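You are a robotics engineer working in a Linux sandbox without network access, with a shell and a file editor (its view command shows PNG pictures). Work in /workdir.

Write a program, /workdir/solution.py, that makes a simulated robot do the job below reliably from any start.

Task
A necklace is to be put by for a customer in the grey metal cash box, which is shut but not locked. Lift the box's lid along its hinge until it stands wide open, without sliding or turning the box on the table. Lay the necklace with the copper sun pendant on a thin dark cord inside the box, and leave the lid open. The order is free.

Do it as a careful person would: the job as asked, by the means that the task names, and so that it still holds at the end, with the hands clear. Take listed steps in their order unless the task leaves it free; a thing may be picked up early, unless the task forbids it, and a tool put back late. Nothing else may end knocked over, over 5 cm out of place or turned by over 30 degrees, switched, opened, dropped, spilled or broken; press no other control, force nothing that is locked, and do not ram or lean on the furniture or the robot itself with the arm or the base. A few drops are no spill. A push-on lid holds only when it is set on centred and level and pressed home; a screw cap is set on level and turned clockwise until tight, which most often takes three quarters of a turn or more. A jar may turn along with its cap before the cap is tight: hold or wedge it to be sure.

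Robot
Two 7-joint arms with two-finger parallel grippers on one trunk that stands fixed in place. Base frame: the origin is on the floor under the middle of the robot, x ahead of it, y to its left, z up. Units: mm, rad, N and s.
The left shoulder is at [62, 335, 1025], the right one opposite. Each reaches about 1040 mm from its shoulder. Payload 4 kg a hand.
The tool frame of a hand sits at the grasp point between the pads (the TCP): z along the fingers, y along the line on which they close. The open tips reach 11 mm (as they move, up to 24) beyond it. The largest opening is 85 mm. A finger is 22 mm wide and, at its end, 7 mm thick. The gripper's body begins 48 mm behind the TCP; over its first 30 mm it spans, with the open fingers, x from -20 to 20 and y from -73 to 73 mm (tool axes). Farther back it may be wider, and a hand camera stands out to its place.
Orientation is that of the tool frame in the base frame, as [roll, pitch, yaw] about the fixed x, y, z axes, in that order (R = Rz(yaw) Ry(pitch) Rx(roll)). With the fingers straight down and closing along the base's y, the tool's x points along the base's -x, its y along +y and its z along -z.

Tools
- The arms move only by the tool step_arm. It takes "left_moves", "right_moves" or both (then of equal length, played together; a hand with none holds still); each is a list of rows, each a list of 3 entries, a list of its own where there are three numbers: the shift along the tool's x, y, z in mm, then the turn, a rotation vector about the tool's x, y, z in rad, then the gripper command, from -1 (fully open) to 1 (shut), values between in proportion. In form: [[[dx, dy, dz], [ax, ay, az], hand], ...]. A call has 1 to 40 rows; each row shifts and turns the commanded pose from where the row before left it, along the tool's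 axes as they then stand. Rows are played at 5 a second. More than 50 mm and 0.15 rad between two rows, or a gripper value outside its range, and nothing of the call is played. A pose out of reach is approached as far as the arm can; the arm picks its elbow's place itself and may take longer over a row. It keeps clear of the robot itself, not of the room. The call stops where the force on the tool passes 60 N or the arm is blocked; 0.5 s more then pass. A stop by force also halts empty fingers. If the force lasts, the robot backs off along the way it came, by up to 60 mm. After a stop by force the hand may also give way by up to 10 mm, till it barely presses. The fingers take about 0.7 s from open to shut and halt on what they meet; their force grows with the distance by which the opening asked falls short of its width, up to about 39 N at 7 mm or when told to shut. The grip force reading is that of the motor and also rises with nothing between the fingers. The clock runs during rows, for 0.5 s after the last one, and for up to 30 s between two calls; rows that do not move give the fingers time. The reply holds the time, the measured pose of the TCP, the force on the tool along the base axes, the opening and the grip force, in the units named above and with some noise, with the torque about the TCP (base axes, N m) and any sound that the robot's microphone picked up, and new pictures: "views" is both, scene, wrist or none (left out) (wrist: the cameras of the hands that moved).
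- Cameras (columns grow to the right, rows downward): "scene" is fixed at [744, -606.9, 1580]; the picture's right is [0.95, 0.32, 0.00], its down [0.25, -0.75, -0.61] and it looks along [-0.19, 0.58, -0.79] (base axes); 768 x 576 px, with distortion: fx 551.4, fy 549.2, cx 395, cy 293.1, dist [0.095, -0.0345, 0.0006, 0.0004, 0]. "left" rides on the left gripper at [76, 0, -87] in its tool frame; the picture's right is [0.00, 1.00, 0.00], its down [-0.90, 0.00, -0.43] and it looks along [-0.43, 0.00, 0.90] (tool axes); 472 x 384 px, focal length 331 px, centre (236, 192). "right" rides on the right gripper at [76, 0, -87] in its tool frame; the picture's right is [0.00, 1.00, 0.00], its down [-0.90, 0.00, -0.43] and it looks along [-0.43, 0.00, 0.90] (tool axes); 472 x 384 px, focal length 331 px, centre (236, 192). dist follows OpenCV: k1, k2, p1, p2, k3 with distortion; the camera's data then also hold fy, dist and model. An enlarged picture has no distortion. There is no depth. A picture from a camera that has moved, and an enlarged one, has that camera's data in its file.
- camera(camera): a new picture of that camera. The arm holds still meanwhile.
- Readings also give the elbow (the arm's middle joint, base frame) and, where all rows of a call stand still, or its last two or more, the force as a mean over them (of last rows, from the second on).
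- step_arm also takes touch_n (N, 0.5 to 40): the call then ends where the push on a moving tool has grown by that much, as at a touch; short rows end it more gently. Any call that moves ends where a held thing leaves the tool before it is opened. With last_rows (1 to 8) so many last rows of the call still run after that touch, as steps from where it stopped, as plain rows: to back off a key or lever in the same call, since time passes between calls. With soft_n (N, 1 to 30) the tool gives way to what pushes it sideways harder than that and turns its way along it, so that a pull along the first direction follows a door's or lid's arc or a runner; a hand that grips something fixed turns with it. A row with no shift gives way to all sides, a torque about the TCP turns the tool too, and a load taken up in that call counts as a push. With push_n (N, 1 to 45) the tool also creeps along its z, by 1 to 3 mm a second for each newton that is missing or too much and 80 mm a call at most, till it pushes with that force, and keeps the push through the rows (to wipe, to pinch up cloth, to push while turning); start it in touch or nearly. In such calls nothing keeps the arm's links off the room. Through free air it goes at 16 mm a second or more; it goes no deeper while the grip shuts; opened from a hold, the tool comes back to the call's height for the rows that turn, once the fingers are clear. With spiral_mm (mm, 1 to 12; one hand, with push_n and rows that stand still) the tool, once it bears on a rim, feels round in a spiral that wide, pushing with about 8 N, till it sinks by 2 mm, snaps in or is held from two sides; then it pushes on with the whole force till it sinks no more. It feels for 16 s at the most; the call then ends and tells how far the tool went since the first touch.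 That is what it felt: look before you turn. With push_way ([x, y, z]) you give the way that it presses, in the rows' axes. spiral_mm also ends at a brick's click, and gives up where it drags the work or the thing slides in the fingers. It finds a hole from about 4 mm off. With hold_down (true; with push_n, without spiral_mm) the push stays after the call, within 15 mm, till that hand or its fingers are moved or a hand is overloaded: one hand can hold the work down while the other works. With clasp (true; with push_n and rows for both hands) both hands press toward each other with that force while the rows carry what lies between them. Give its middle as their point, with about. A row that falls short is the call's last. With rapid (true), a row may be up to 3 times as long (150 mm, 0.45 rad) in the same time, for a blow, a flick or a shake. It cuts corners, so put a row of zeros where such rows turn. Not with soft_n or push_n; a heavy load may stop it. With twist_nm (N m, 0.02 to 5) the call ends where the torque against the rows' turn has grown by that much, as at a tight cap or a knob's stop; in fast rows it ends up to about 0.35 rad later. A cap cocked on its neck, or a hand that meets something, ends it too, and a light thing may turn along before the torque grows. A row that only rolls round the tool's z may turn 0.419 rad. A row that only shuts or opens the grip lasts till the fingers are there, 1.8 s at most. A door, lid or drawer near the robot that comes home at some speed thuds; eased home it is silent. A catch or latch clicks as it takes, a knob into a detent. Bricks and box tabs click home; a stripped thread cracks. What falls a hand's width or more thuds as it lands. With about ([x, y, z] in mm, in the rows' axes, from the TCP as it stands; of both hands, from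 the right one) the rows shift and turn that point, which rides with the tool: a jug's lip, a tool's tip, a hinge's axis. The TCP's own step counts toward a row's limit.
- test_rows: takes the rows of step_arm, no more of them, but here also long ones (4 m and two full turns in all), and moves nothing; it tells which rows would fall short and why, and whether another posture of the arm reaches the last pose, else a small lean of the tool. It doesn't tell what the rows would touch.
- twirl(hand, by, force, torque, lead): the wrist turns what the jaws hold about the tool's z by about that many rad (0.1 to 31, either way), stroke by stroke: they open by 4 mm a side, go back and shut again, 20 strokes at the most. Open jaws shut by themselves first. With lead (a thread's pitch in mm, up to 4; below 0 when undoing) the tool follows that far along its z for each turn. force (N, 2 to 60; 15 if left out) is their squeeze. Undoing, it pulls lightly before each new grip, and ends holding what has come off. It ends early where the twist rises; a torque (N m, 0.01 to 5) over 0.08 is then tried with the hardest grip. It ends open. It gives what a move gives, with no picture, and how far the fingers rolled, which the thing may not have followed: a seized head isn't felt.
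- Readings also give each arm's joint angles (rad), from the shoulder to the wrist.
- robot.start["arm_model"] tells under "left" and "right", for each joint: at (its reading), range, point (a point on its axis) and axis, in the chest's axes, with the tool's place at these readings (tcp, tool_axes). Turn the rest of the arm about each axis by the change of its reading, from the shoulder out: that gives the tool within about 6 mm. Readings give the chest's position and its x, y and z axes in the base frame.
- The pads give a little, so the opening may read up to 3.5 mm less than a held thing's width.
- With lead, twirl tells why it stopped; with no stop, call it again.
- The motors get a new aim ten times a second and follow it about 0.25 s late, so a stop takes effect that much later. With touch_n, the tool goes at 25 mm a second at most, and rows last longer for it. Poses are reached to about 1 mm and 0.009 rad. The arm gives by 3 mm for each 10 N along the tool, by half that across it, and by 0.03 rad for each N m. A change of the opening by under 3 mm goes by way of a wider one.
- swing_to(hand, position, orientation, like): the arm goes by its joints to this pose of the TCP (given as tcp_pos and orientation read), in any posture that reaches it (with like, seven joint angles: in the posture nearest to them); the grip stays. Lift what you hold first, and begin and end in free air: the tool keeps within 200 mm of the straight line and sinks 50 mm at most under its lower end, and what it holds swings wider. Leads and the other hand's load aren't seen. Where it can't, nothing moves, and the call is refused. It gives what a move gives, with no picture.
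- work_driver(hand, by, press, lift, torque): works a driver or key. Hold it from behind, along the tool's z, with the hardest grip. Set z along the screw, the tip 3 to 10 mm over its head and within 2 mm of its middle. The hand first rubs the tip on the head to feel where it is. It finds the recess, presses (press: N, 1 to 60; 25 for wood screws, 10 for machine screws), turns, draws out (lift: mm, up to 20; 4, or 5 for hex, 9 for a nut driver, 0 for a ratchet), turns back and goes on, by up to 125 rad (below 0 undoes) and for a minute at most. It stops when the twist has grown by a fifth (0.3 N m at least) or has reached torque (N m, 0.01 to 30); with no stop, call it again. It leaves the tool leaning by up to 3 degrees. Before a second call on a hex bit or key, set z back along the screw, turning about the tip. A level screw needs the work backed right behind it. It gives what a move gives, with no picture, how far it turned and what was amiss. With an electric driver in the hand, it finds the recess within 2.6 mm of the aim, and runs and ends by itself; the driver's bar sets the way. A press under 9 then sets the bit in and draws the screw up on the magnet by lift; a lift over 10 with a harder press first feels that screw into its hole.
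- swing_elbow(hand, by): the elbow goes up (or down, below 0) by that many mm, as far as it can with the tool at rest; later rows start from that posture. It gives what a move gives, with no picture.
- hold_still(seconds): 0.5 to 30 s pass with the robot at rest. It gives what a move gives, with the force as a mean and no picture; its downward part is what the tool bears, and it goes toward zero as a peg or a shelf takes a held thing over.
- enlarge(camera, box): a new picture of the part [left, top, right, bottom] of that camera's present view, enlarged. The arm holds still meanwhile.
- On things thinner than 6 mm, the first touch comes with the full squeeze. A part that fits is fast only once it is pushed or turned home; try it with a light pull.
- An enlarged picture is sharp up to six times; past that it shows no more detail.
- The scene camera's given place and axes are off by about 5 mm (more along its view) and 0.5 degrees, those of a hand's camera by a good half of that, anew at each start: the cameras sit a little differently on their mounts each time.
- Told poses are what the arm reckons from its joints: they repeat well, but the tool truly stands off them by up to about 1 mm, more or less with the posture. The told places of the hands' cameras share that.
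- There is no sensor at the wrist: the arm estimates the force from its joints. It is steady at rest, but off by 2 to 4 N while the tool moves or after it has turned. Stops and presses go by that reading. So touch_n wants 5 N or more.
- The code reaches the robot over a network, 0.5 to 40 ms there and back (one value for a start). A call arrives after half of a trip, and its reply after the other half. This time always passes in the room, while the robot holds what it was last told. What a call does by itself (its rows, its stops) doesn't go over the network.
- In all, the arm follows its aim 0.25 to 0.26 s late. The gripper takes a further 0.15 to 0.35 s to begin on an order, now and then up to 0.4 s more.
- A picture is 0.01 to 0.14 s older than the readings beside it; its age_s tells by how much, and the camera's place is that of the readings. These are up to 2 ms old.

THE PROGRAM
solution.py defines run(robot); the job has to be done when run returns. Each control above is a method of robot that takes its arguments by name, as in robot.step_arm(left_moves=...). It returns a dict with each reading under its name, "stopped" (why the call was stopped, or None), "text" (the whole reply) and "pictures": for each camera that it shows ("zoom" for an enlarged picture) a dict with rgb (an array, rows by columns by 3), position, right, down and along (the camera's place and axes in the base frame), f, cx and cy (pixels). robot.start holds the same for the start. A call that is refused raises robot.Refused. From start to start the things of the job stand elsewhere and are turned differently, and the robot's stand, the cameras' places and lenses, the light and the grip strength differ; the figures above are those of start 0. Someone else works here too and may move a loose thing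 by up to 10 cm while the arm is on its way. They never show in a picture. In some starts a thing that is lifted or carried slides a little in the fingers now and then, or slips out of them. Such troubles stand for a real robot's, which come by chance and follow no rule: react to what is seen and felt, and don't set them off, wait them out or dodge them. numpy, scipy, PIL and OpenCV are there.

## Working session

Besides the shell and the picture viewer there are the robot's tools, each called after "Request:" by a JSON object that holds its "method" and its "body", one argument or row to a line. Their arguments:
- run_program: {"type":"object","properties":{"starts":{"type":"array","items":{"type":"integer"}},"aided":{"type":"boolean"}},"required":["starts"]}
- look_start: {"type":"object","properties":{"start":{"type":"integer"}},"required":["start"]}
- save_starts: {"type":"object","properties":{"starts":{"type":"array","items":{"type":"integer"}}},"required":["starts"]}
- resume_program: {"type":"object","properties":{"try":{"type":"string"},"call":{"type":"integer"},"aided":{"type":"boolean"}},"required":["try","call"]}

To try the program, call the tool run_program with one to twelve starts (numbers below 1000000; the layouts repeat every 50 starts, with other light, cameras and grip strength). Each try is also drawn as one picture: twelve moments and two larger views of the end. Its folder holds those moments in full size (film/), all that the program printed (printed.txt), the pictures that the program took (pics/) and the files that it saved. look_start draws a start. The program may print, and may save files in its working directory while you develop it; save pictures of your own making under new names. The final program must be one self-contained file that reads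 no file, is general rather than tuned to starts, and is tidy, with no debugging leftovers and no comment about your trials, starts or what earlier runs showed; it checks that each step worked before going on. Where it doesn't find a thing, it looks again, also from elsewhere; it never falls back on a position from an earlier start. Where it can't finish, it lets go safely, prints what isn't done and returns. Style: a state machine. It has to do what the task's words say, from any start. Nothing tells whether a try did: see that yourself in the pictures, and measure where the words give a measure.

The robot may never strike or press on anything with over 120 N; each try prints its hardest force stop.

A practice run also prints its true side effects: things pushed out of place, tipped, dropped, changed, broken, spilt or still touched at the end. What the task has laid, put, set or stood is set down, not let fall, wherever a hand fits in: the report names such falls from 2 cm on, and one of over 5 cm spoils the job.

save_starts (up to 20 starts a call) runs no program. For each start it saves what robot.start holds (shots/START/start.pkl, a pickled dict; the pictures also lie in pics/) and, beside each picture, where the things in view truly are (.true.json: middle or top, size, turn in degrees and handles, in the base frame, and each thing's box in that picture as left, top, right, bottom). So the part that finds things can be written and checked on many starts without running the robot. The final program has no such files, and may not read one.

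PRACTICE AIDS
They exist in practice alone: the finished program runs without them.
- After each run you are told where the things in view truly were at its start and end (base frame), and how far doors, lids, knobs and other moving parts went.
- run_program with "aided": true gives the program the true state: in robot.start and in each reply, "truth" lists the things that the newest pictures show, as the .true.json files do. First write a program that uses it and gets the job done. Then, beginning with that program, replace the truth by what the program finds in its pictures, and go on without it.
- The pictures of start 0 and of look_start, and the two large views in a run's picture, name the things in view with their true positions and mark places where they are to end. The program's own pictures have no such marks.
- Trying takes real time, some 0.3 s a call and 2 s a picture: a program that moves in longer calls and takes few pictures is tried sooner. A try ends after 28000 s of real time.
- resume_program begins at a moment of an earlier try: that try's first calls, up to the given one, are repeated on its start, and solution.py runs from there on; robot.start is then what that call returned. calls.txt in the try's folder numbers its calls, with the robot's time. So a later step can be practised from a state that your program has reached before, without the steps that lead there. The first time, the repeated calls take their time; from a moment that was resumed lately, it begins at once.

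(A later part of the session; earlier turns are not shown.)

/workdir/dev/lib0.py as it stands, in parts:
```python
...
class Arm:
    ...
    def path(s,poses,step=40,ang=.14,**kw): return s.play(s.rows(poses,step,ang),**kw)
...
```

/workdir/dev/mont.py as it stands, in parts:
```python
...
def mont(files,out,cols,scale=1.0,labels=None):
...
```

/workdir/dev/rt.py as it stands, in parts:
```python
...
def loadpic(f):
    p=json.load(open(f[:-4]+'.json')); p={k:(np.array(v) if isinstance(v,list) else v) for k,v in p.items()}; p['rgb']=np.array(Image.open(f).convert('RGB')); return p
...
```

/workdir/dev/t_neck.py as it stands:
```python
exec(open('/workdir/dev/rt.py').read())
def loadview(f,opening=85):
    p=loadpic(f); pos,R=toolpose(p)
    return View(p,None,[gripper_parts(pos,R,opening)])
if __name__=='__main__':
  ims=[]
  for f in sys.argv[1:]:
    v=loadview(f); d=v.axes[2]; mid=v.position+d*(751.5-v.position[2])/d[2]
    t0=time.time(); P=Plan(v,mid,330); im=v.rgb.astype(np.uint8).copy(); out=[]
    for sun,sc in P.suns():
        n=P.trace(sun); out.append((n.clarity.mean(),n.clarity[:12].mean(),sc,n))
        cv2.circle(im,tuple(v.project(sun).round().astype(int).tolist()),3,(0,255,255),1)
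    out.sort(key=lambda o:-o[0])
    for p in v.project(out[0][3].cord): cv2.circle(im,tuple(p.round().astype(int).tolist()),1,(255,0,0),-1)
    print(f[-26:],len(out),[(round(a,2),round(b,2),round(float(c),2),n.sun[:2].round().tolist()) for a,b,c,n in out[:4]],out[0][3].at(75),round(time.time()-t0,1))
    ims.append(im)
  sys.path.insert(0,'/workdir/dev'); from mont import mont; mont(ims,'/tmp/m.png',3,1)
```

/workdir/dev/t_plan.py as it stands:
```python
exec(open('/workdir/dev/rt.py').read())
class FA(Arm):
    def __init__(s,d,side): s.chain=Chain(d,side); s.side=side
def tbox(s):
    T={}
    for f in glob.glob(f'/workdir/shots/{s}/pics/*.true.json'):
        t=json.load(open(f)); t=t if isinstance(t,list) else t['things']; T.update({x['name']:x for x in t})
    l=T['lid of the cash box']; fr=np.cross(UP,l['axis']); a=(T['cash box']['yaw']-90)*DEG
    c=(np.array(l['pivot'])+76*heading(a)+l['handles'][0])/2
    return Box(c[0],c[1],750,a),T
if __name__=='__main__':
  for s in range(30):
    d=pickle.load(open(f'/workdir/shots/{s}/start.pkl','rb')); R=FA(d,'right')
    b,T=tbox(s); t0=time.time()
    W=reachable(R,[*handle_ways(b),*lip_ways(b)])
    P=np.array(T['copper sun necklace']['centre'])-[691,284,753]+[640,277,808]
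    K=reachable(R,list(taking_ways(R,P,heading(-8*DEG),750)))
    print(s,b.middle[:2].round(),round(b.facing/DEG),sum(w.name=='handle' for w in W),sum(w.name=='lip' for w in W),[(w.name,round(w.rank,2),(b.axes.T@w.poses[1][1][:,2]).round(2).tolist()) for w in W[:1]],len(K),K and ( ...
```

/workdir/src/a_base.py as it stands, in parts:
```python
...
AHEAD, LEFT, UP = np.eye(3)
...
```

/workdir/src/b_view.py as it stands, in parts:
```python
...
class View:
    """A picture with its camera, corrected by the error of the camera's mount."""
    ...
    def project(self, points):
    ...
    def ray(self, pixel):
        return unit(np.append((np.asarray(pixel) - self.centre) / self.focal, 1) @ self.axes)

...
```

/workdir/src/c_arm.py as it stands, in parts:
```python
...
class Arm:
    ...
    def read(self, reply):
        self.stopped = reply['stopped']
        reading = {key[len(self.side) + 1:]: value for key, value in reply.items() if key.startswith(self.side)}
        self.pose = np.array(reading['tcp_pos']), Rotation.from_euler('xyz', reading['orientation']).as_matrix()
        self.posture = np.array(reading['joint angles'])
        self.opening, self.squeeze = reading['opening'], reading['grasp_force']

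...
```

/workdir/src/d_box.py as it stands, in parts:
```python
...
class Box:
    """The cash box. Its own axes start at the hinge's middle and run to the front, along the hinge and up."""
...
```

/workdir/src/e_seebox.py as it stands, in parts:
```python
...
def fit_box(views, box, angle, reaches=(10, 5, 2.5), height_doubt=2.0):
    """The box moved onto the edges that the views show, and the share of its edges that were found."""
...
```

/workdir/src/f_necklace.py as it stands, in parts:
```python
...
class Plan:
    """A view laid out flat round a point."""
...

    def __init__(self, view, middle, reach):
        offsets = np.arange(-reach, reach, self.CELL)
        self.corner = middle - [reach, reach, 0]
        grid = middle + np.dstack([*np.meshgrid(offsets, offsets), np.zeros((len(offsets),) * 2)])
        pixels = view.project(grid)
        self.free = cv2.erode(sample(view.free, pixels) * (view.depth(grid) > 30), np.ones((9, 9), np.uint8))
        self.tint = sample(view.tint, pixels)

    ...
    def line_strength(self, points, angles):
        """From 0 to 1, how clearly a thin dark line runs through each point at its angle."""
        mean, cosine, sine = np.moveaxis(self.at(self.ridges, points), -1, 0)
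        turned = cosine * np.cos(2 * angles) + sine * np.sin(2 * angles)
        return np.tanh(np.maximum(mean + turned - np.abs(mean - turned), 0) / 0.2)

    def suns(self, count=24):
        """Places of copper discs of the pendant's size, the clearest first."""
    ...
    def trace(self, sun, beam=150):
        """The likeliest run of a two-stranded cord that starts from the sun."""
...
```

Request:
{"method": "run_program", "body": {
  "starts": [6,9,7,10,101,102,103,104]
}}

```text
start 6: the program ran to its end; ended at 21 s after 25 calls; force stops 0; side effects: none; picture: runs/044_start6/film.png
truly, at the start (base frame, mm): lid of the cash box middle [706.0, -302.0, 828.0], turned to -0.0 degrees (shut 0.0, open 100.0); copper sun necklace middle [691.0, 334.0, 753.0], turned -90.0 degrees; cash box middle [710.0, -302.0, 777.0], turned 90.0 degrees; cash box key middle [777.0, -294.0, 785.0], turned to 90.0 degrees (shut 0.0, open 90.0); malachite sun pendant middle [585.0, 78.0, 758.0], turned -90.0 degrees; lapis sun pendant middle [585.0, 23.0, 758.0], turned -90.0 degrees; turquoise shell pendant middle [580.0, 132.0, 757.0], turned -90.0 degrees; drop charm middle [577.0, 163.0, 756.0], turned -90.0 degrees; linen liner middle [602.0, 48.0, 754.0], turned -90.0 degrees; dolphin charm middle [586.0, 153.0, 756.0], turned -90.0 degrees; green stone pendant middle [581.0, 185.0, 759.0], turned -90.0 degrees
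truly, at the end (base frame, mm): lid of the cash box middle [706.0, -302.0, 828.0], turned to -0.0 degrees (shut 0.0, open 100.0); copper sun necklace middle [691.0, 334.0, 753.0], turned -90.0 degrees; cash box middle [710.0, -302.0, 777.0], turned 90.0 degrees; carnelian earring card middle [834.0, 252.0, 776.0], turned -90.0 degrees; brown card pack middle [838.0, 251.0, 774.0], turned -90.0 degrees; black card pack middle [841.0, 251.0, 768.0], turned -90.0 degrees; carnelian earring middle [794.0, 266.0, 772.0], turned -90.0 degrees; carnelian earring middle [792.0, 241.0, 772.0], turned -90.0 degrees; pastel bead necklace middle [979.0, 307.0, 753.0], turned -90.0 degrees; sky blue bead bracelet middle [974.0, 296.0, 753.0], turned -90.0 degrees; small hoop earring middle [786.0, 373.0, 751.0], turned -90.0 degrees; small hoop earring middle [787.0, 387.0, 751.0], turned -90.0 degrees; narrow plain copper ring middle [751.0, 283.0, 760.0], turned -90.0 degrees; triangle hoop earring middle [756.0, 350.0, 751.0], turned -90.0 degrees; tiny hoop earring middle [777.0, 408.0, 751.0], turned -90.0 degrees; triangle hoop earring middle [756.0, 376.0, 751.0], turned -90.0 degrees
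truly, parts that move: lid of the cash box turns from 0 (shut) to 100 (open) degrees: -0 at the start, -0 to -0 on the way, -0 at the end; cash box key turns from 0 (shut) to 90 (open) degrees: 90 at the start, 90 to 90 on the way, 90 at the end

start 9: the program ran to its end; ended at 25 s after 25 calls; force stops 0; side effects: none; picture: runs/044_start9/film.png
truly, at the start (base frame, mm): lid of the cash box middle [702.0, -277.0, 828.0], turned to -0.0 degrees (shut 0.0, open 100.0); copper sun necklace middle [741.0, 334.0, 753.0], turned -90.0 degrees; cash box middle [698.0, -278.0, 777.0], turned -79.0 degrees; cash box key middle [634.0, -298.0, 785.0], turned to 90.0 degrees (shut 0.0, open 90.0)
truly, at the end (base frame, mm): lid of the cash box middle [702.0, -277.0, 828.0], turned to -0.0 degrees (shut 0.0, open 100.0); copper sun necklace middle [741.0, 334.0, 753.0], turned -90.0 degrees; cash box middle [698.0, -278.0, 777.0], turned -79.0 degrees; carnelian earring card middle [884.0, 252.0, 776.0], turned -90.0 degrees; brown card pack middle [888.0, 251.0, 774.0], turned -90.0 degrees; carnelian earring middle [844.0, 266.0, 772.0], turned -90.0 degrees; black card pack middle [892.0, 251.0, 768.0], turned -90.0 degrees; carnelian earring middle [842.0, 241.0, 772.0], turned -90.0 degrees; small hoop earring middle [836.0, 372.0, 751.0], turned -90.0 degrees; narrow plain copper ring middle [801.0, 282.0, 760.0], turned -90.0 degrees; small hoop earring middle [837.0, 387.0, 751.0], turned -90.0 degrees; triangle hoop earring middle [806.0, 350.0, 751.0], turned -90.0 degrees; carnelian copper ring middle [788.0, 263.0, 766.0], turned -91.0 degrees; triangle hoop earring middle [806.0, 376.0, 751.0], turned -90.0 degrees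; tiny hoop earring middle [827.0, 408.0, 751.0], turned -90.0 degrees; tiny hoop earring middle [832.0, 426.0, 751.0], turned -90.0 degrees
truly, parts that move: lid of the cash box turns from 0 (shut) to 100 (open) degrees: -0 at the start, -0 to -0 on the way, -0 at the end; cash box key turns from 0 (shut) to 90 (open) degrees: 90 at the start, 90 to 90 on the way, 90 at the end

start 7: the program ran to its end; ended at 25 s after 26 calls; force stops 0; side effects: none; picture: runs/044_start7/film.png
truly, at the start (base frame, mm): lid of the cash box middle [753.0, -295.0, 828.0], turned to -0.0 degrees (shut 0.0, open 100.0); copper sun necklace middle [791.0, 234.0, 753.0], turned -90.0 degrees; cash box middle [750.0, -296.0, 777.0], turned -75.0 degrees; cash box key middle [687.0, -321.0, 785.0], turned to 90.0 degrees (shut 0.0, open 90.0); green stone pendant middle [681.0, 85.0, 759.0], turned -90.0 degrees; turquoise shell pendant middle [680.0, 32.0, 757.0], turned -90.0 degrees; dolphin charm middle [686.0, 53.0, 756.0], turned -90.0 degrees; copper bangle middle [697.0, 150.0, 756.0], turned -90.0 degrees; linen liner middle [702.0, 152.0, 754.0], turned -90.0 degrees; shell charm middle [702.0, 48.0, 756.0], turned -90.0 degrees; linen liner middle [702.0, 50.0, 753.0], turned -90.0 degrees; seahorse charm middle [709.0, 58.0, 758.0], turned -90.0 degrees; malachite sun pendant middle [685.0, -22.0, 758.0], turned -90.0 degrees; lapis pendant middle [722.0, 82.0, 758.0], turned -90.0 degrees; copper sun charm middle [716.0, 35.0, 758.0], turned -90.0 degrees; fish bead middle [726.0, 12.0, 757.0], turned -90.0 degrees
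truly, at the end (base frame, mm): lid of the cash box middle [753.0, -295.0, 828.0], turned to -0.0 degrees (shut 0.0, open 100.0); copper sun necklace middle [791.0, 234.0, 753.0], turned -90.0 degrees; cash box middle [750.0, -296.0, 777.0], turned -75.0 degrees; tiny hoop earring middle [882.0, 326.0, 751.0], turned -90.0 degrees; tiny hoop earring middle [877.0, 308.0, 751.0], turned -90.0 degrees; citrine earring middle [858.0, 376.0, 753.0], turned -90.0 degrees; round hoop earring middle [846.0, 325.0, 752.0], turned -90.0 degrees; round hoop earring middle [851.0, 308.0, 752.0], turned -90.0 degrees; small hoop earring middle [887.0, 287.0, 751.0], turned -90.0 degrees; thick hoop earring middle [826.0, 310.0, 752.0], turned -90.0 degrees; thick hoop earring middle [819.0, 330.0, 752.0], turned -90.0 degrees; citrine earring middle [860.0, 403.0, 753.0], turned -90.0 degrees; small hoop earring middle [886.0, 272.0, 751.0], turned -90.0 degrees; triangle hoop earring middle [856.0, 276.0, 751.0], turned -90.0 degrees; oblong hoop earring middle [823.0, 279.0, 751.0], turned -90.0 degrees; large hoop earring middle [792.0, 337.0, 751.0], turned -90.0 degrees
truly, parts that move: lid of the cash box turns from 0 (shut) to 100 (open) degrees: -0 at the start, -0 to -0 on the way, -0 at the end; cash box key turns from 0 (shut) to 90 (open) degrees: 90 at the start, 90 to 90 on the way, 90 at the end

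start 10: the program ran to its end; ended at 22 s after 26 calls; force stops 0; side effects: none; picture: runs/044_start10/film.png
truly, at the start (base frame, mm): lid of the cash box middle [695.0, -291.0, 828.0], turned to -0.0 degrees (shut 0.0, open 100.0); copper sun necklace middle [741.0, 234.0, 753.0], turned -90.0 degrees; cash box middle [692.0, -293.0, 777.0], turned -66.0 degrees; cash box key middle [633.0, -326.0, 785.0], turned to 90.0 degrees (shut 0.0, open 90.0); green stone pendant middle [631.0, 85.0, 759.0], turned -90.0 degrees; drop charm middle [627.0, 63.0, 756.0], turned -90.0 degrees; turquoise shell pendant middle [630.0, 32.0, 757.0], turned -90.0 degrees; dolphin charm middle [636.0, 53.0, 756.0], turned -90.0 degrees; copper bangle middle [647.0, 150.0, 756.0], turned -90.0 degrees; shell charm middle [652.0, 48.0, 756.0], turned -90.0 degrees; linen liner middle [652.0, 153.0, 754.0], turned -90.0 degrees; linen liner middle [652.0, 50.0, 753.0], turned -90.0 degrees; seahorse charm middle [659.0, 58.0, 758.0], turned -90.0 degrees; lapis pendant middle [672.0, 82.0, 758.0], turned -90.0 degrees; malachite sun pendant middle [635.0, -22.0, 758.0], turned -90.0 degrees; copper sun charm middle [666.0, 36.0, 758.0], turned -90.0 degrees
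truly, at the end (base frame, mm): lid of the cash box middle [695.0, -291.0, 828.0], turned to -0.0 degrees (shut 0.0, open 100.0); copper sun necklace middle [741.0, 234.0, 753.0], turned -90.0 degrees; cash box middle [692.0, -293.0, 777.0], turned -66.0 degrees; tiny hoop earring middle [832.0, 326.0, 751.0], turned -90.0 degrees; tiny hoop earring middle [827.0, 308.0, 751.0], turned -90.0 degrees; small hoop earring middle [837.0, 287.0, 751.0], turned -90.0 degrees; citrine earring middle [808.0, 377.0, 753.0], turned -90.0 degrees; small hoop earring middle [836.0, 273.0, 751.0], turned -90.0 degrees; round hoop earring middle [801.0, 308.0, 752.0], turned -90.0 degrees; round hoop earring middle [796.0, 326.0, 752.0], turned -90.0 degrees; citrine earring middle [810.0, 403.0, 753.0], turned -90.0 degrees; triangle hoop earring middle [806.0, 276.0, 751.0], turned -90.0 degrees; sage bead necklace middle [944.0, 415.0, 752.0], turned -90.0 degrees; thick hoop earring middle [776.0, 310.0, 752.0], turned -90.0 degrees; thick hoop earring middle [769.0, 330.0, 752.0], turned -90.0 degrees; triangle hoop earring middle [806.0, 250.0, 751.0], turned -90.0 degrees
truly, parts that move: lid of the cash box turns from 0 (shut) to 100 (open) degrees: -0 at the start, -0 to -0 on the way, -0 at the end; cash box key turns from 0 (shut) to 90 (open) degrees: 90 at the start, 90 to 90 on the way, 90 at the end

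start 101: the program ran to its end; ended at 22 s after 26 calls; force stops 0; side effects: none; picture: runs/044_start101/film.png
truly, at the start (base frame, mm): lid of the cash box middle [633.0, -314.0, 828.0], turned to -0.0 degrees (shut 0.0, open 100.0); copper sun necklace middle [691.0, 234.0, 753.0], turned -90.0 degrees; cash box middle [630.0, -315.0, 777.0], turned -74.0 degrees; cash box key middle [567.0, -341.0, 785.0], turned to 90.0 degrees (shut 0.0, open 90.0); turquoise shell pendant middle [580.0, 32.0, 757.0], turned -90.0 degrees; green stone pendant middle [581.0, 85.0, 759.0], turned -90.0 degrees; drop charm middle [577.0, 63.0, 756.0], turned -90.0 degrees; dolphin charm middle [586.0, 53.0, 756.0], turned -90.0 degrees; seahorse charm middle [609.0, 58.0, 758.0], turned -90.0 degrees; shell charm middle [602.0, 48.0, 756.0], turned -90.0 degrees; malachite stone charm middle [595.0, 17.0, 757.0], turned -90.0 degrees; linen liner middle [602.0, 50.0, 753.0], turned -90.0 degrees; copper sun charm middle [616.0, 36.0, 758.0], turned -90.0 degrees; lapis pendant middle [622.0, 82.0, 758.0], turned -90.0 degrees; malachite sun pendant middle [585.0, -22.0, 758.0], turned -90.0 degrees; fish bead middle [626.0, 12.0, 757.0], turned -90.0 degrees
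truly, at the end (base frame, mm): lid of the cash box middle [633.0, -314.0, 828.0], turned to -0.0 degrees (shut 0.0, open 100.0); copper sun necklace middle [691.0, 234.0, 753.0], turned -90.0 degrees; cash box middle [630.0, -315.0, 777.0], turned -74.0 degrees; cash box key middle [567.0, -341.0, 785.0], turned to 90.0 degrees (shut 0.0, open 90.0); sage bead necklace middle [894.0, 415.0, 752.0], turned -90.0 degrees; tiny hoop earring middle [782.0, 326.0, 751.0], turned -90.0 degrees; small hoop earring middle [787.0, 287.0, 751.0], turned -90.0 degrees; tiny hoop earring middle [777.0, 308.0, 751.0], turned -90.0 degrees; small hoop earring middle [786.0, 273.0, 751.0], turned -90.0 degrees; bell drop earring middle [1113.0, 403.0, 834.0], turned -90.0 degrees; bell drop earring middle [1114.0, 384.0, 829.0], turned -90.0 degrees; citrine earring middle [758.0, 377.0, 753.0], turned -90.0 degrees; round hoop earring middle [751.0, 308.0, 752.0], turned -90.0 degrees; citrine earring middle [760.0, 403.0, 753.0], turned -90.0 degrees; round hoop earring middle [746.0, 326.0, 752.0], turned -90.0 degrees; triangle hoop earring middle [756.0, 276.0, 751.0], turned -90.0 degrees
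truly, parts that move: lid of the cash box turns from 0 (shut) to 100 (open) degrees: -0 at the start, -0 to -0 on the way, -0 at the end; cash box key turns from 0 (shut) to 90 (open) degrees: 90 at the start, 90 to 90 on the way, 90 at the end

start 102: the program ran to its end; ended at 23 s after 26 calls; force stops 0; side effects: none; picture: runs/044_start102/film.png
truly, at the start (base frame, mm): lid of the cash box middle [663.0, -379.0, 828.0], turned to -0.0 degrees (shut 0.0, open 100.0); copper sun necklace middle [741.0, 234.0, 753.0], turned -90.0 degrees; cash box middle [667.0, -379.0, 777.0], turned 84.0 degrees; malachite sun pendant middle [635.0, -22.0, 758.0], turned -90.0 degrees; lapis sun pendant middle [635.0, -77.0, 758.0], turned -90.0 degrees; turquoise shell pendant middle [630.0, 32.0, 757.0], turned -90.0 degrees; linen liner middle [652.0, -52.0, 754.0], turned -90.0 degrees; garnet sun pendant middle [675.0, -50.0, 758.0], turned -90.0 degrees; dolphin charm middle [636.0, 53.0, 756.0], turned -90.0 degrees; drop charm middle [627.0, 63.0, 756.0], turned -90.0 degrees; fish bead middle [676.0, 12.0, 757.0], turned -90.0 degrees; shell charm middle [652.0, 48.0, 756.0], turned -90.0 degrees; copper sun charm middle [666.0, 36.0, 758.0], turned -90.0 degrees; linen liner middle [652.0, 50.0, 753.0], turned -90.0 degrees; green stone pendant middle [631.0, 85.0, 759.0], turned -90.0 degrees; seahorse charm middle [659.0, 58.0, 758.0], turned -90.0 degrees
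truly, at the end (base frame, mm): lid of the cash box middle [663.0, -379.0, 828.0], turned to -0.0 degrees (shut 0.0, open 100.0); copper sun necklace middle [741.0, 234.0, 753.0], turned -90.0 degrees; cash box middle [667.0, -379.0, 777.0], turned 84.0 degrees; tiny hoop earring middle [832.0, 326.0, 751.0], turned -90.0 degrees; tiny hoop earring middle [827.0, 308.0, 751.0], turned -90.0 degrees; small hoop earring middle [837.0, 287.0, 751.0], turned -90.0 degrees; small hoop earring middle [836.0, 273.0, 751.0], turned -90.0 degrees; citrine earring middle [808.0, 377.0, 753.0], turned -90.0 degrees; round hoop earring middle [801.0, 308.0, 752.0], turned -90.0 degrees; round hoop earring middle [796.0, 326.0, 752.0], turned -90.0 degrees; citrine earring middle [810.0, 403.0, 753.0], turned -90.0 degrees; triangle hoop earring middle [806.0, 276.0, 751.0], turned -90.0 degrees; sage bead necklace middle [944.0, 415.0, 752.0], turned -90.0 degrees; thick hoop earring middle [776.0, 310.0, 752.0], turned -90.0 degrees; thick hoop earring middle [769.0, 330.0, 752.0], turned -90.0 degrees; triangle hoop earring middle [806.0, 250.0, 751.0], turned -90.0 degrees
truly, parts that move: lid of the cash box turns from 0 (shut) to 100 (open) degrees: -0 at the start, -0 to -0 on the way, -0 at the end

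start 103: the program ran to its end; ended at 24 s after 25 calls; force stops 0; side effects: none; picture: runs/044_start103/film.png
truly, at the start (base frame, mm): lid of the cash box middle [688.0, -373.0, 828.0], turned to -0.0 degrees (shut 0.0, open 100.0); copper sun necklace middle [741.0, 284.0, 753.0], turned -90.0 degrees; cash box middle [689.0, -377.0, 777.0], turned 12.0 degrees; turquoise shell pendant middle [630.0, 82.0, 757.0], turned -90.0 degrees; malachite sun pendant middle [635.0, 28.0, 758.0], turned -90.0 degrees; drop charm middle [627.0, 113.0, 756.0], turned -90.0 degrees; dolphin charm middle [636.0, 103.0, 756.0], turned -90.0 degrees; green stone pendant middle [631.0, 135.0, 759.0], turned -90.0 degrees; shell charm middle [652.0, 98.0, 756.0], turned -90.0 degrees; lapis sun pendant middle [635.0, -27.0, 758.0], turned -90.0 degrees; linen liner middle [652.0, 100.0, 753.0], turned -90.0 degrees; seahorse charm middle [659.0, 108.0, 758.0], turned -90.0 degrees; copper sun charm middle [666.0, 85.0, 758.0], turned -90.0 degrees; linen liner middle [652.0, -2.0, 754.0], turned -90.0 degrees; fish bead middle [676.0, 62.0, 757.0], turned -90.0 degrees; garnet sun pendant middle [675.0, 0.0, 758.0], turned -90.0 degrees
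truly, at the end (base frame, mm): lid of the cash box middle [688.0, -373.0, 828.0], turned to -0.0 degrees (shut 0.0, open 100.0); copper sun necklace middle [741.0, 284.0, 753.0], turned -90.0 degrees; cash box middle [689.0, -377.0, 777.0], turned 12.0 degrees; small hoop earring middle [837.0, 337.0, 751.0], turned -90.0 degrees; small hoop earring middle [836.0, 322.0, 751.0], turned -90.0 degrees; carnelian earring card middle [884.0, 202.0, 776.0], turned -90.0 degrees; carnelian earring middle [844.0, 216.0, 772.0], turned -90.0 degrees; tiny hoop earring middle [827.0, 358.0, 751.0], turned -90.0 degrees; tiny hoop earring middle [832.0, 376.0, 751.0], turned -90.0 degrees; brown card pack middle [888.0, 201.0, 774.0], turned -90.0 degrees; triangle hoop earring middle [806.0, 326.0, 751.0], turned -90.0 degrees; round hoop earring middle [801.0, 358.0, 752.0], turned -90.0 degrees; triangle hoop earring middle [806.0, 300.0, 751.0], turned -90.0 degrees; black card pack middle [892.0, 201.0, 768.0], turned -90.0 degrees; round hoop earring middle [796.0, 375.0, 752.0], turned -90.0 degrees; carnelian earring middle [842.0, 191.0, 772.0], turned -90.0 degrees
truly, parts that move: lid of the cash box turns from 0 (shut) to 100 (open) degrees: -0 at the start, -0 to -0 on the way, -0 at the end

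start 104: the program ran to its end; ended at 22 s after 26 calls; force stops 0; side effects: none; picture: runs/044_start104/film.png
truly, at the start (base frame, mm): lid of the cash box middle [647.0, -345.0, 828.0], turned to -0.0 degrees (shut 0.0, open 100.0); copper sun necklace middle [691.0, 284.0, 753.0], turned -90.0 degrees; cash box middle [650.0, -347.0, 777.0], turned 55.0 degrees; malachite sun pendant middle [585.0, 28.0, 758.0], turned -90.0 degrees; turquoise shell pendant middle [580.0, 82.0, 757.0], turned -90.0 degrees; malachite stone charm middle [595.0, 67.0, 757.0], turned -90.0 degrees; lapis sun pendant middle [585.0, -27.0, 758.0], turned -90.0 degrees; linen liner middle [602.0, -2.0, 754.0], turned -90.0 degrees; garnet sun pendant middle [625.0, 0.0, 758.0], turned -90.0 degrees; fish bead middle [626.0, 62.0, 757.0], turned -90.0 degrees; dolphin charm middle [586.0, 103.0, 756.0], turned -90.0 degrees; copper sun charm middle [616.0, 85.0, 758.0], turned -90.0 degrees; shell charm middle [602.0, 98.0, 756.0], turned -90.0 degrees; drop charm middle [577.0, 113.0, 756.0], turned -90.0 degrees; linen liner middle [602.0, 100.0, 753.0], turned -90.0 degrees; seahorse charm middle [609.0, 108.0, 758.0], turned -90.0 degrees
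truly, at the end (base frame, mm): lid of the cash box middle [647.0, -345.0, 828.0], turned to -0.0 degrees (shut 0.0, open 100.0); copper sun necklace middle [691.0, 284.0, 753.0], turned -90.0 degrees; cash box middle [650.0, -347.0, 777.0], turned 55.0 degrees; carnelian earring card middle [834.0, 202.0, 776.0], turned -90.0 degrees; brown card pack middle [838.0, 201.0, 774.0], turned -90.0 degrees; small hoop earring middle [787.0, 337.0, 751.0], turned -90.0 degrees; black card pack middle [842.0, 201.0, 768.0], turned -90.0 degrees; small hoop earring middle [786.0, 322.0, 751.0], turned -90.0 degrees; carnelian earring middle [794.0, 216.0, 772.0], turned -90.0 degrees; tiny hoop earring middle [777.0, 358.0, 751.0], turned -90.0 degrees; tiny hoop earring middle [782.0, 376.0, 751.0], turned -90.0 degrees; pastel bead necklace middle [979.0, 257.0, 753.0], turned -90.0 degrees; triangle hoop earring middle [756.0, 326.0, 751.0], turned -90.0 degrees; sky blue bead bracelet middle [974.0, 246.0, 753.0], turned -90.0 degrees; sage bead necklace middle [894.0, 465.0, 752.0], turned -90.0 degrees; triangle hoop earring middle [756.0, 300.0, 751.0], turned -90.0 degrees
truly, parts that move: lid of the cash box turns from 0 (shut) to 100 (open) degrees: -0 at the start, -0 to -0 on the way, -0 at the end
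```

```bash
cd /workdir; cat > dev/t_zoom.py <<'E'
exec(open('/workdir/dev/t_neck.py').read().split("if __name__")[0])
sys.path.insert(0,'/workdir/dev'); from mont import mont
ims=[];lab=[]
for d in sorted(glob.glob('/workdir/runs/044*')):
    out=[]
    for f in sorted(glob.glob(d+'/pics/*left.png')+glob.glob(d+'/pics/*zoom.png')):
        if 'left' in f: par=loadview(f); continue
        v=View(loadpic(f),None,par.hands); v.white=par.white
        r=v.ray(v.size/2); mid=v.position+r*(751.5-v.position[2])/r[2]
        P=Plan(v,mid,140); F=[(P.trace(s),sc) for s,sc in P.suns(6)]
        n,sc=max(F,key=lambda f:2*f[0].clarity[:18].mean()+f[1])
        out.append(f'{n.clarity[:18].mean():.2f}/{np.percentile(n.clarity[1:18],25):.2f}/{sc:.2f}')
        im=v.rgb.astype(np.uint8).copy()
        for p in v.project(n.cord[:18]): cv2.circle(im,tuple(p.round().astype(int).tolist()),1,(255,0,0),-1)
        cv2.circle(im,tuple(v.project(n.sun).round().astype(int).tolist()),4,(0,255,255),1)
        if len(out) in (1,2): ims.append(im); lab.append(d[-8:]+' '+out[-1])
    print(d[-8:],*out)
mont(ims,'/tmp/m.png',4,.9,lab)
E
python3 dev/t_zoom.py
```

```text
_start10 0.95/0.95/0.63 0.75/0.79/0.43 0.75/0.77/0.44 0.70/0.65/0.42 0.77/0.72/0.51 0.42/0.00/0.30 0.64/0.61/0.39 0.44/0.39/0.47 0.46/0.29/0.46
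start101 0.91/0.87/0.62 0.76/0.77/0.42 0.56/0.59/0.50 0.47/0.46/0.27 0.51/0.00/0.50 0.50/0.00/0.49 0.51/0.44/0.39 0.51/0.53/0.46 0.49/0.46/0.46
start102 0.91/0.89/0.59 0.73/0.69/0.41 0.58/0.61/0.49 0.70/0.65/0.42 0.61/0.67/0.48 0.75/0.71/0.50 0.11/0.00/0.35 0.49/0.37/0.46 0.48/0.40/0.46
start103 0.88/0.86/0.59 0.50/0.52/0.49 0.69/0.65/0.28 0.47/0.40/0.49 0.44/0.22/0.28 0.34/0.30/0.51 0.29/0.28/0.51 0.49/0.40/0.47 0.52/0.43/0.45
start104 0.90/0.88/0.59 0.61/0.62/0.47 0.31/0.00/0.47 0.70/0.66/0.26 0.51/0.44/0.35 0.58/0.50/0.28 0.50/0.43/0.35 0.49/0.42/0.50 0.49/0.41/0.47
4_start6 0.89/0.87/0.58 0.58/0.55/0.24 0.71/0.66/0.26 0.59/0.51/0.24 0.53/0.49/0.32 0.49/0.36/0.48 0.46/0.48/0.48 0.50/0.44/0.49 0.52/0.47/0.52
4_start7 0.90/0.88/0.58 0.73/0.68/0.43 0.55/0.61/0.49 0.53/0.59/0.49 0.74/0.70/0.48 0.43/0.15/0.56 0.49/0.47/0.48 0.49/0.43/0.44 0.67/0.63/0.43
4_start9 0.88/0.87/0.59 0.25/0.06/0.40 0.54/0.48/0.49 0.54/0.52/0.49 0.32/0.12/0.62 0.52/0.55/0.39 0.47/0.53/0.49 0.48/0.40/0.44 0.46/0.38/0.44
```

View /tmp/m.png

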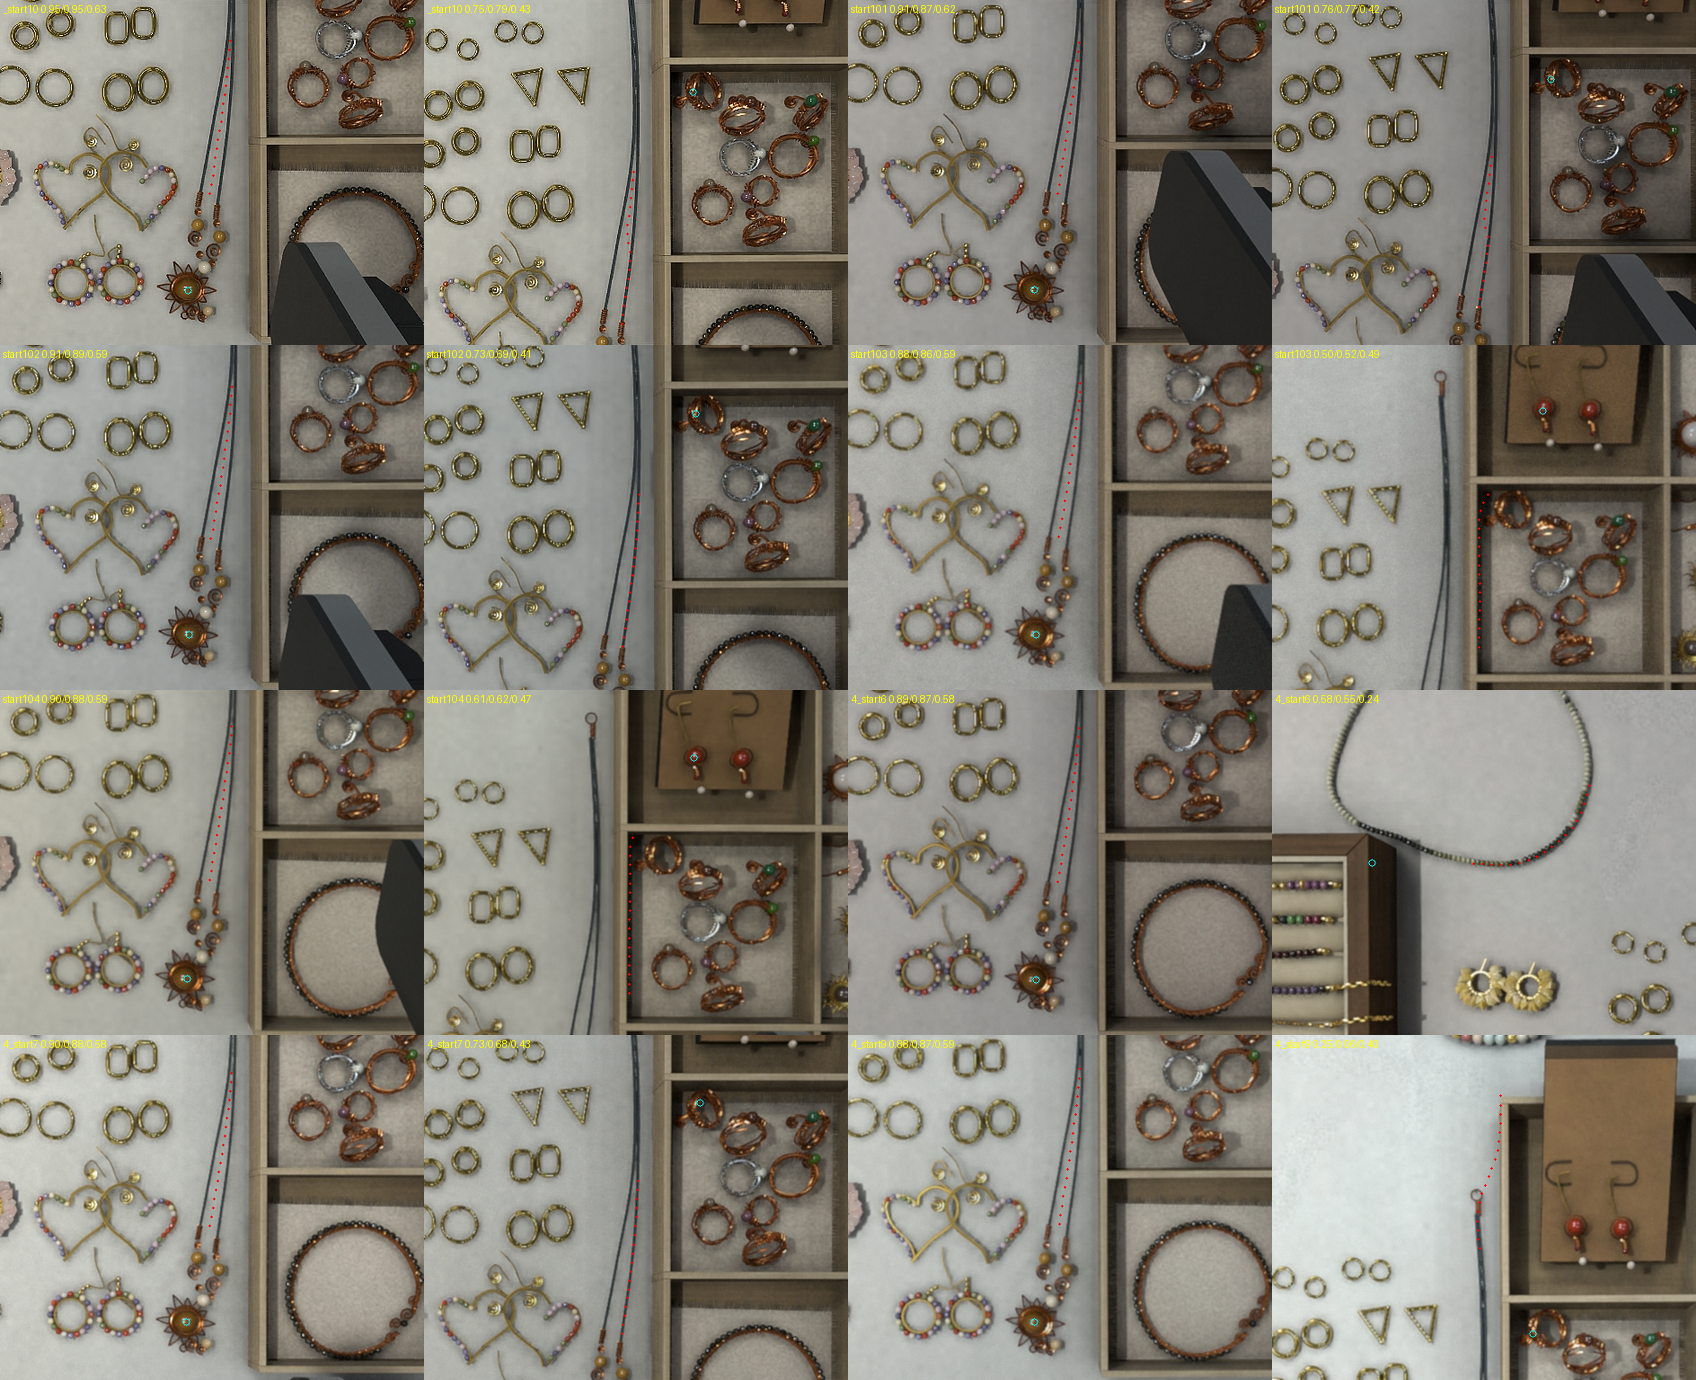

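```bash
cd /workdir; sed -i 's/def __init__(self, view, middle, reach):/def __init__(self, view, middle, reach, contrast=0.2):\n        self.contrast = contrast/; s/, 0) \/ 0.2)$/, 0) \/ self.contrast)/' src/f_necklace.py; grep -n contrast src/f_necklace.py; cat > dev/t_in.py <<'E'
exec(open('/workdir/dev/t_neck.py').read().split("if __name__")[0])
exec(open('/workdir/dev/t_plan.py').read().split("if __name__")[0])
sys.path.insert(0,'/workdir/dev'); from mont import mont
ims=[];lab=[]
for d in ['042_start%d'%s for s in (1,4,5,7,8,10,13,15)]+['041_start3','041_start8','041_start24','038_start8','038_start3','036_start8','036_start23','038_start0']:
    f=sorted(glob.glob(f'/workdir/runs/{d}/pics/*right.png'))[-1]; v=loadview(f); b,_=tbox(int(d.split('start')[1])); b,sh=fit_box([v],b,Box.WIDE_OPEN)
    P=Plan(v,b.middle+4.5*UP,200,0.05); F=[(P.trace(s),sc) for s,sc in P.suns(8)]
    F.sort(key=lambda f:-(2*f[0].clarity.mean()+f[1]))
    im=(255*(v.rgb/255)**.7).astype(np.uint8).copy()
    if F:
        n,sc=F[0]
        for p in v.project(n.cord): cv2.circle(im,tuple(p.round().astype(int).tolist()),1,(255,0,0),-1)
        cv2.circle(im,tuple(v.project(n.sun).round().astype(int).tolist()),4,(0,255,255),1)
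    ims.append(im); lab.append(d+' '+' '.join(f'{n.clarity.mean():.2f}/{sc:.2f}' for n,sc in F[:3]))
mont(ims,'/tmp/m.png',4,.9,lab)
E
python3 dev/t_in.py
```

```text
38:    def __init__(self, view, middle, reach, contrast=0.2):
39:        self.contrast = contrast
67:        return np.tanh(np.maximum(mean + turned - np.abs(mean - turned), 0) / self.contrast)
```

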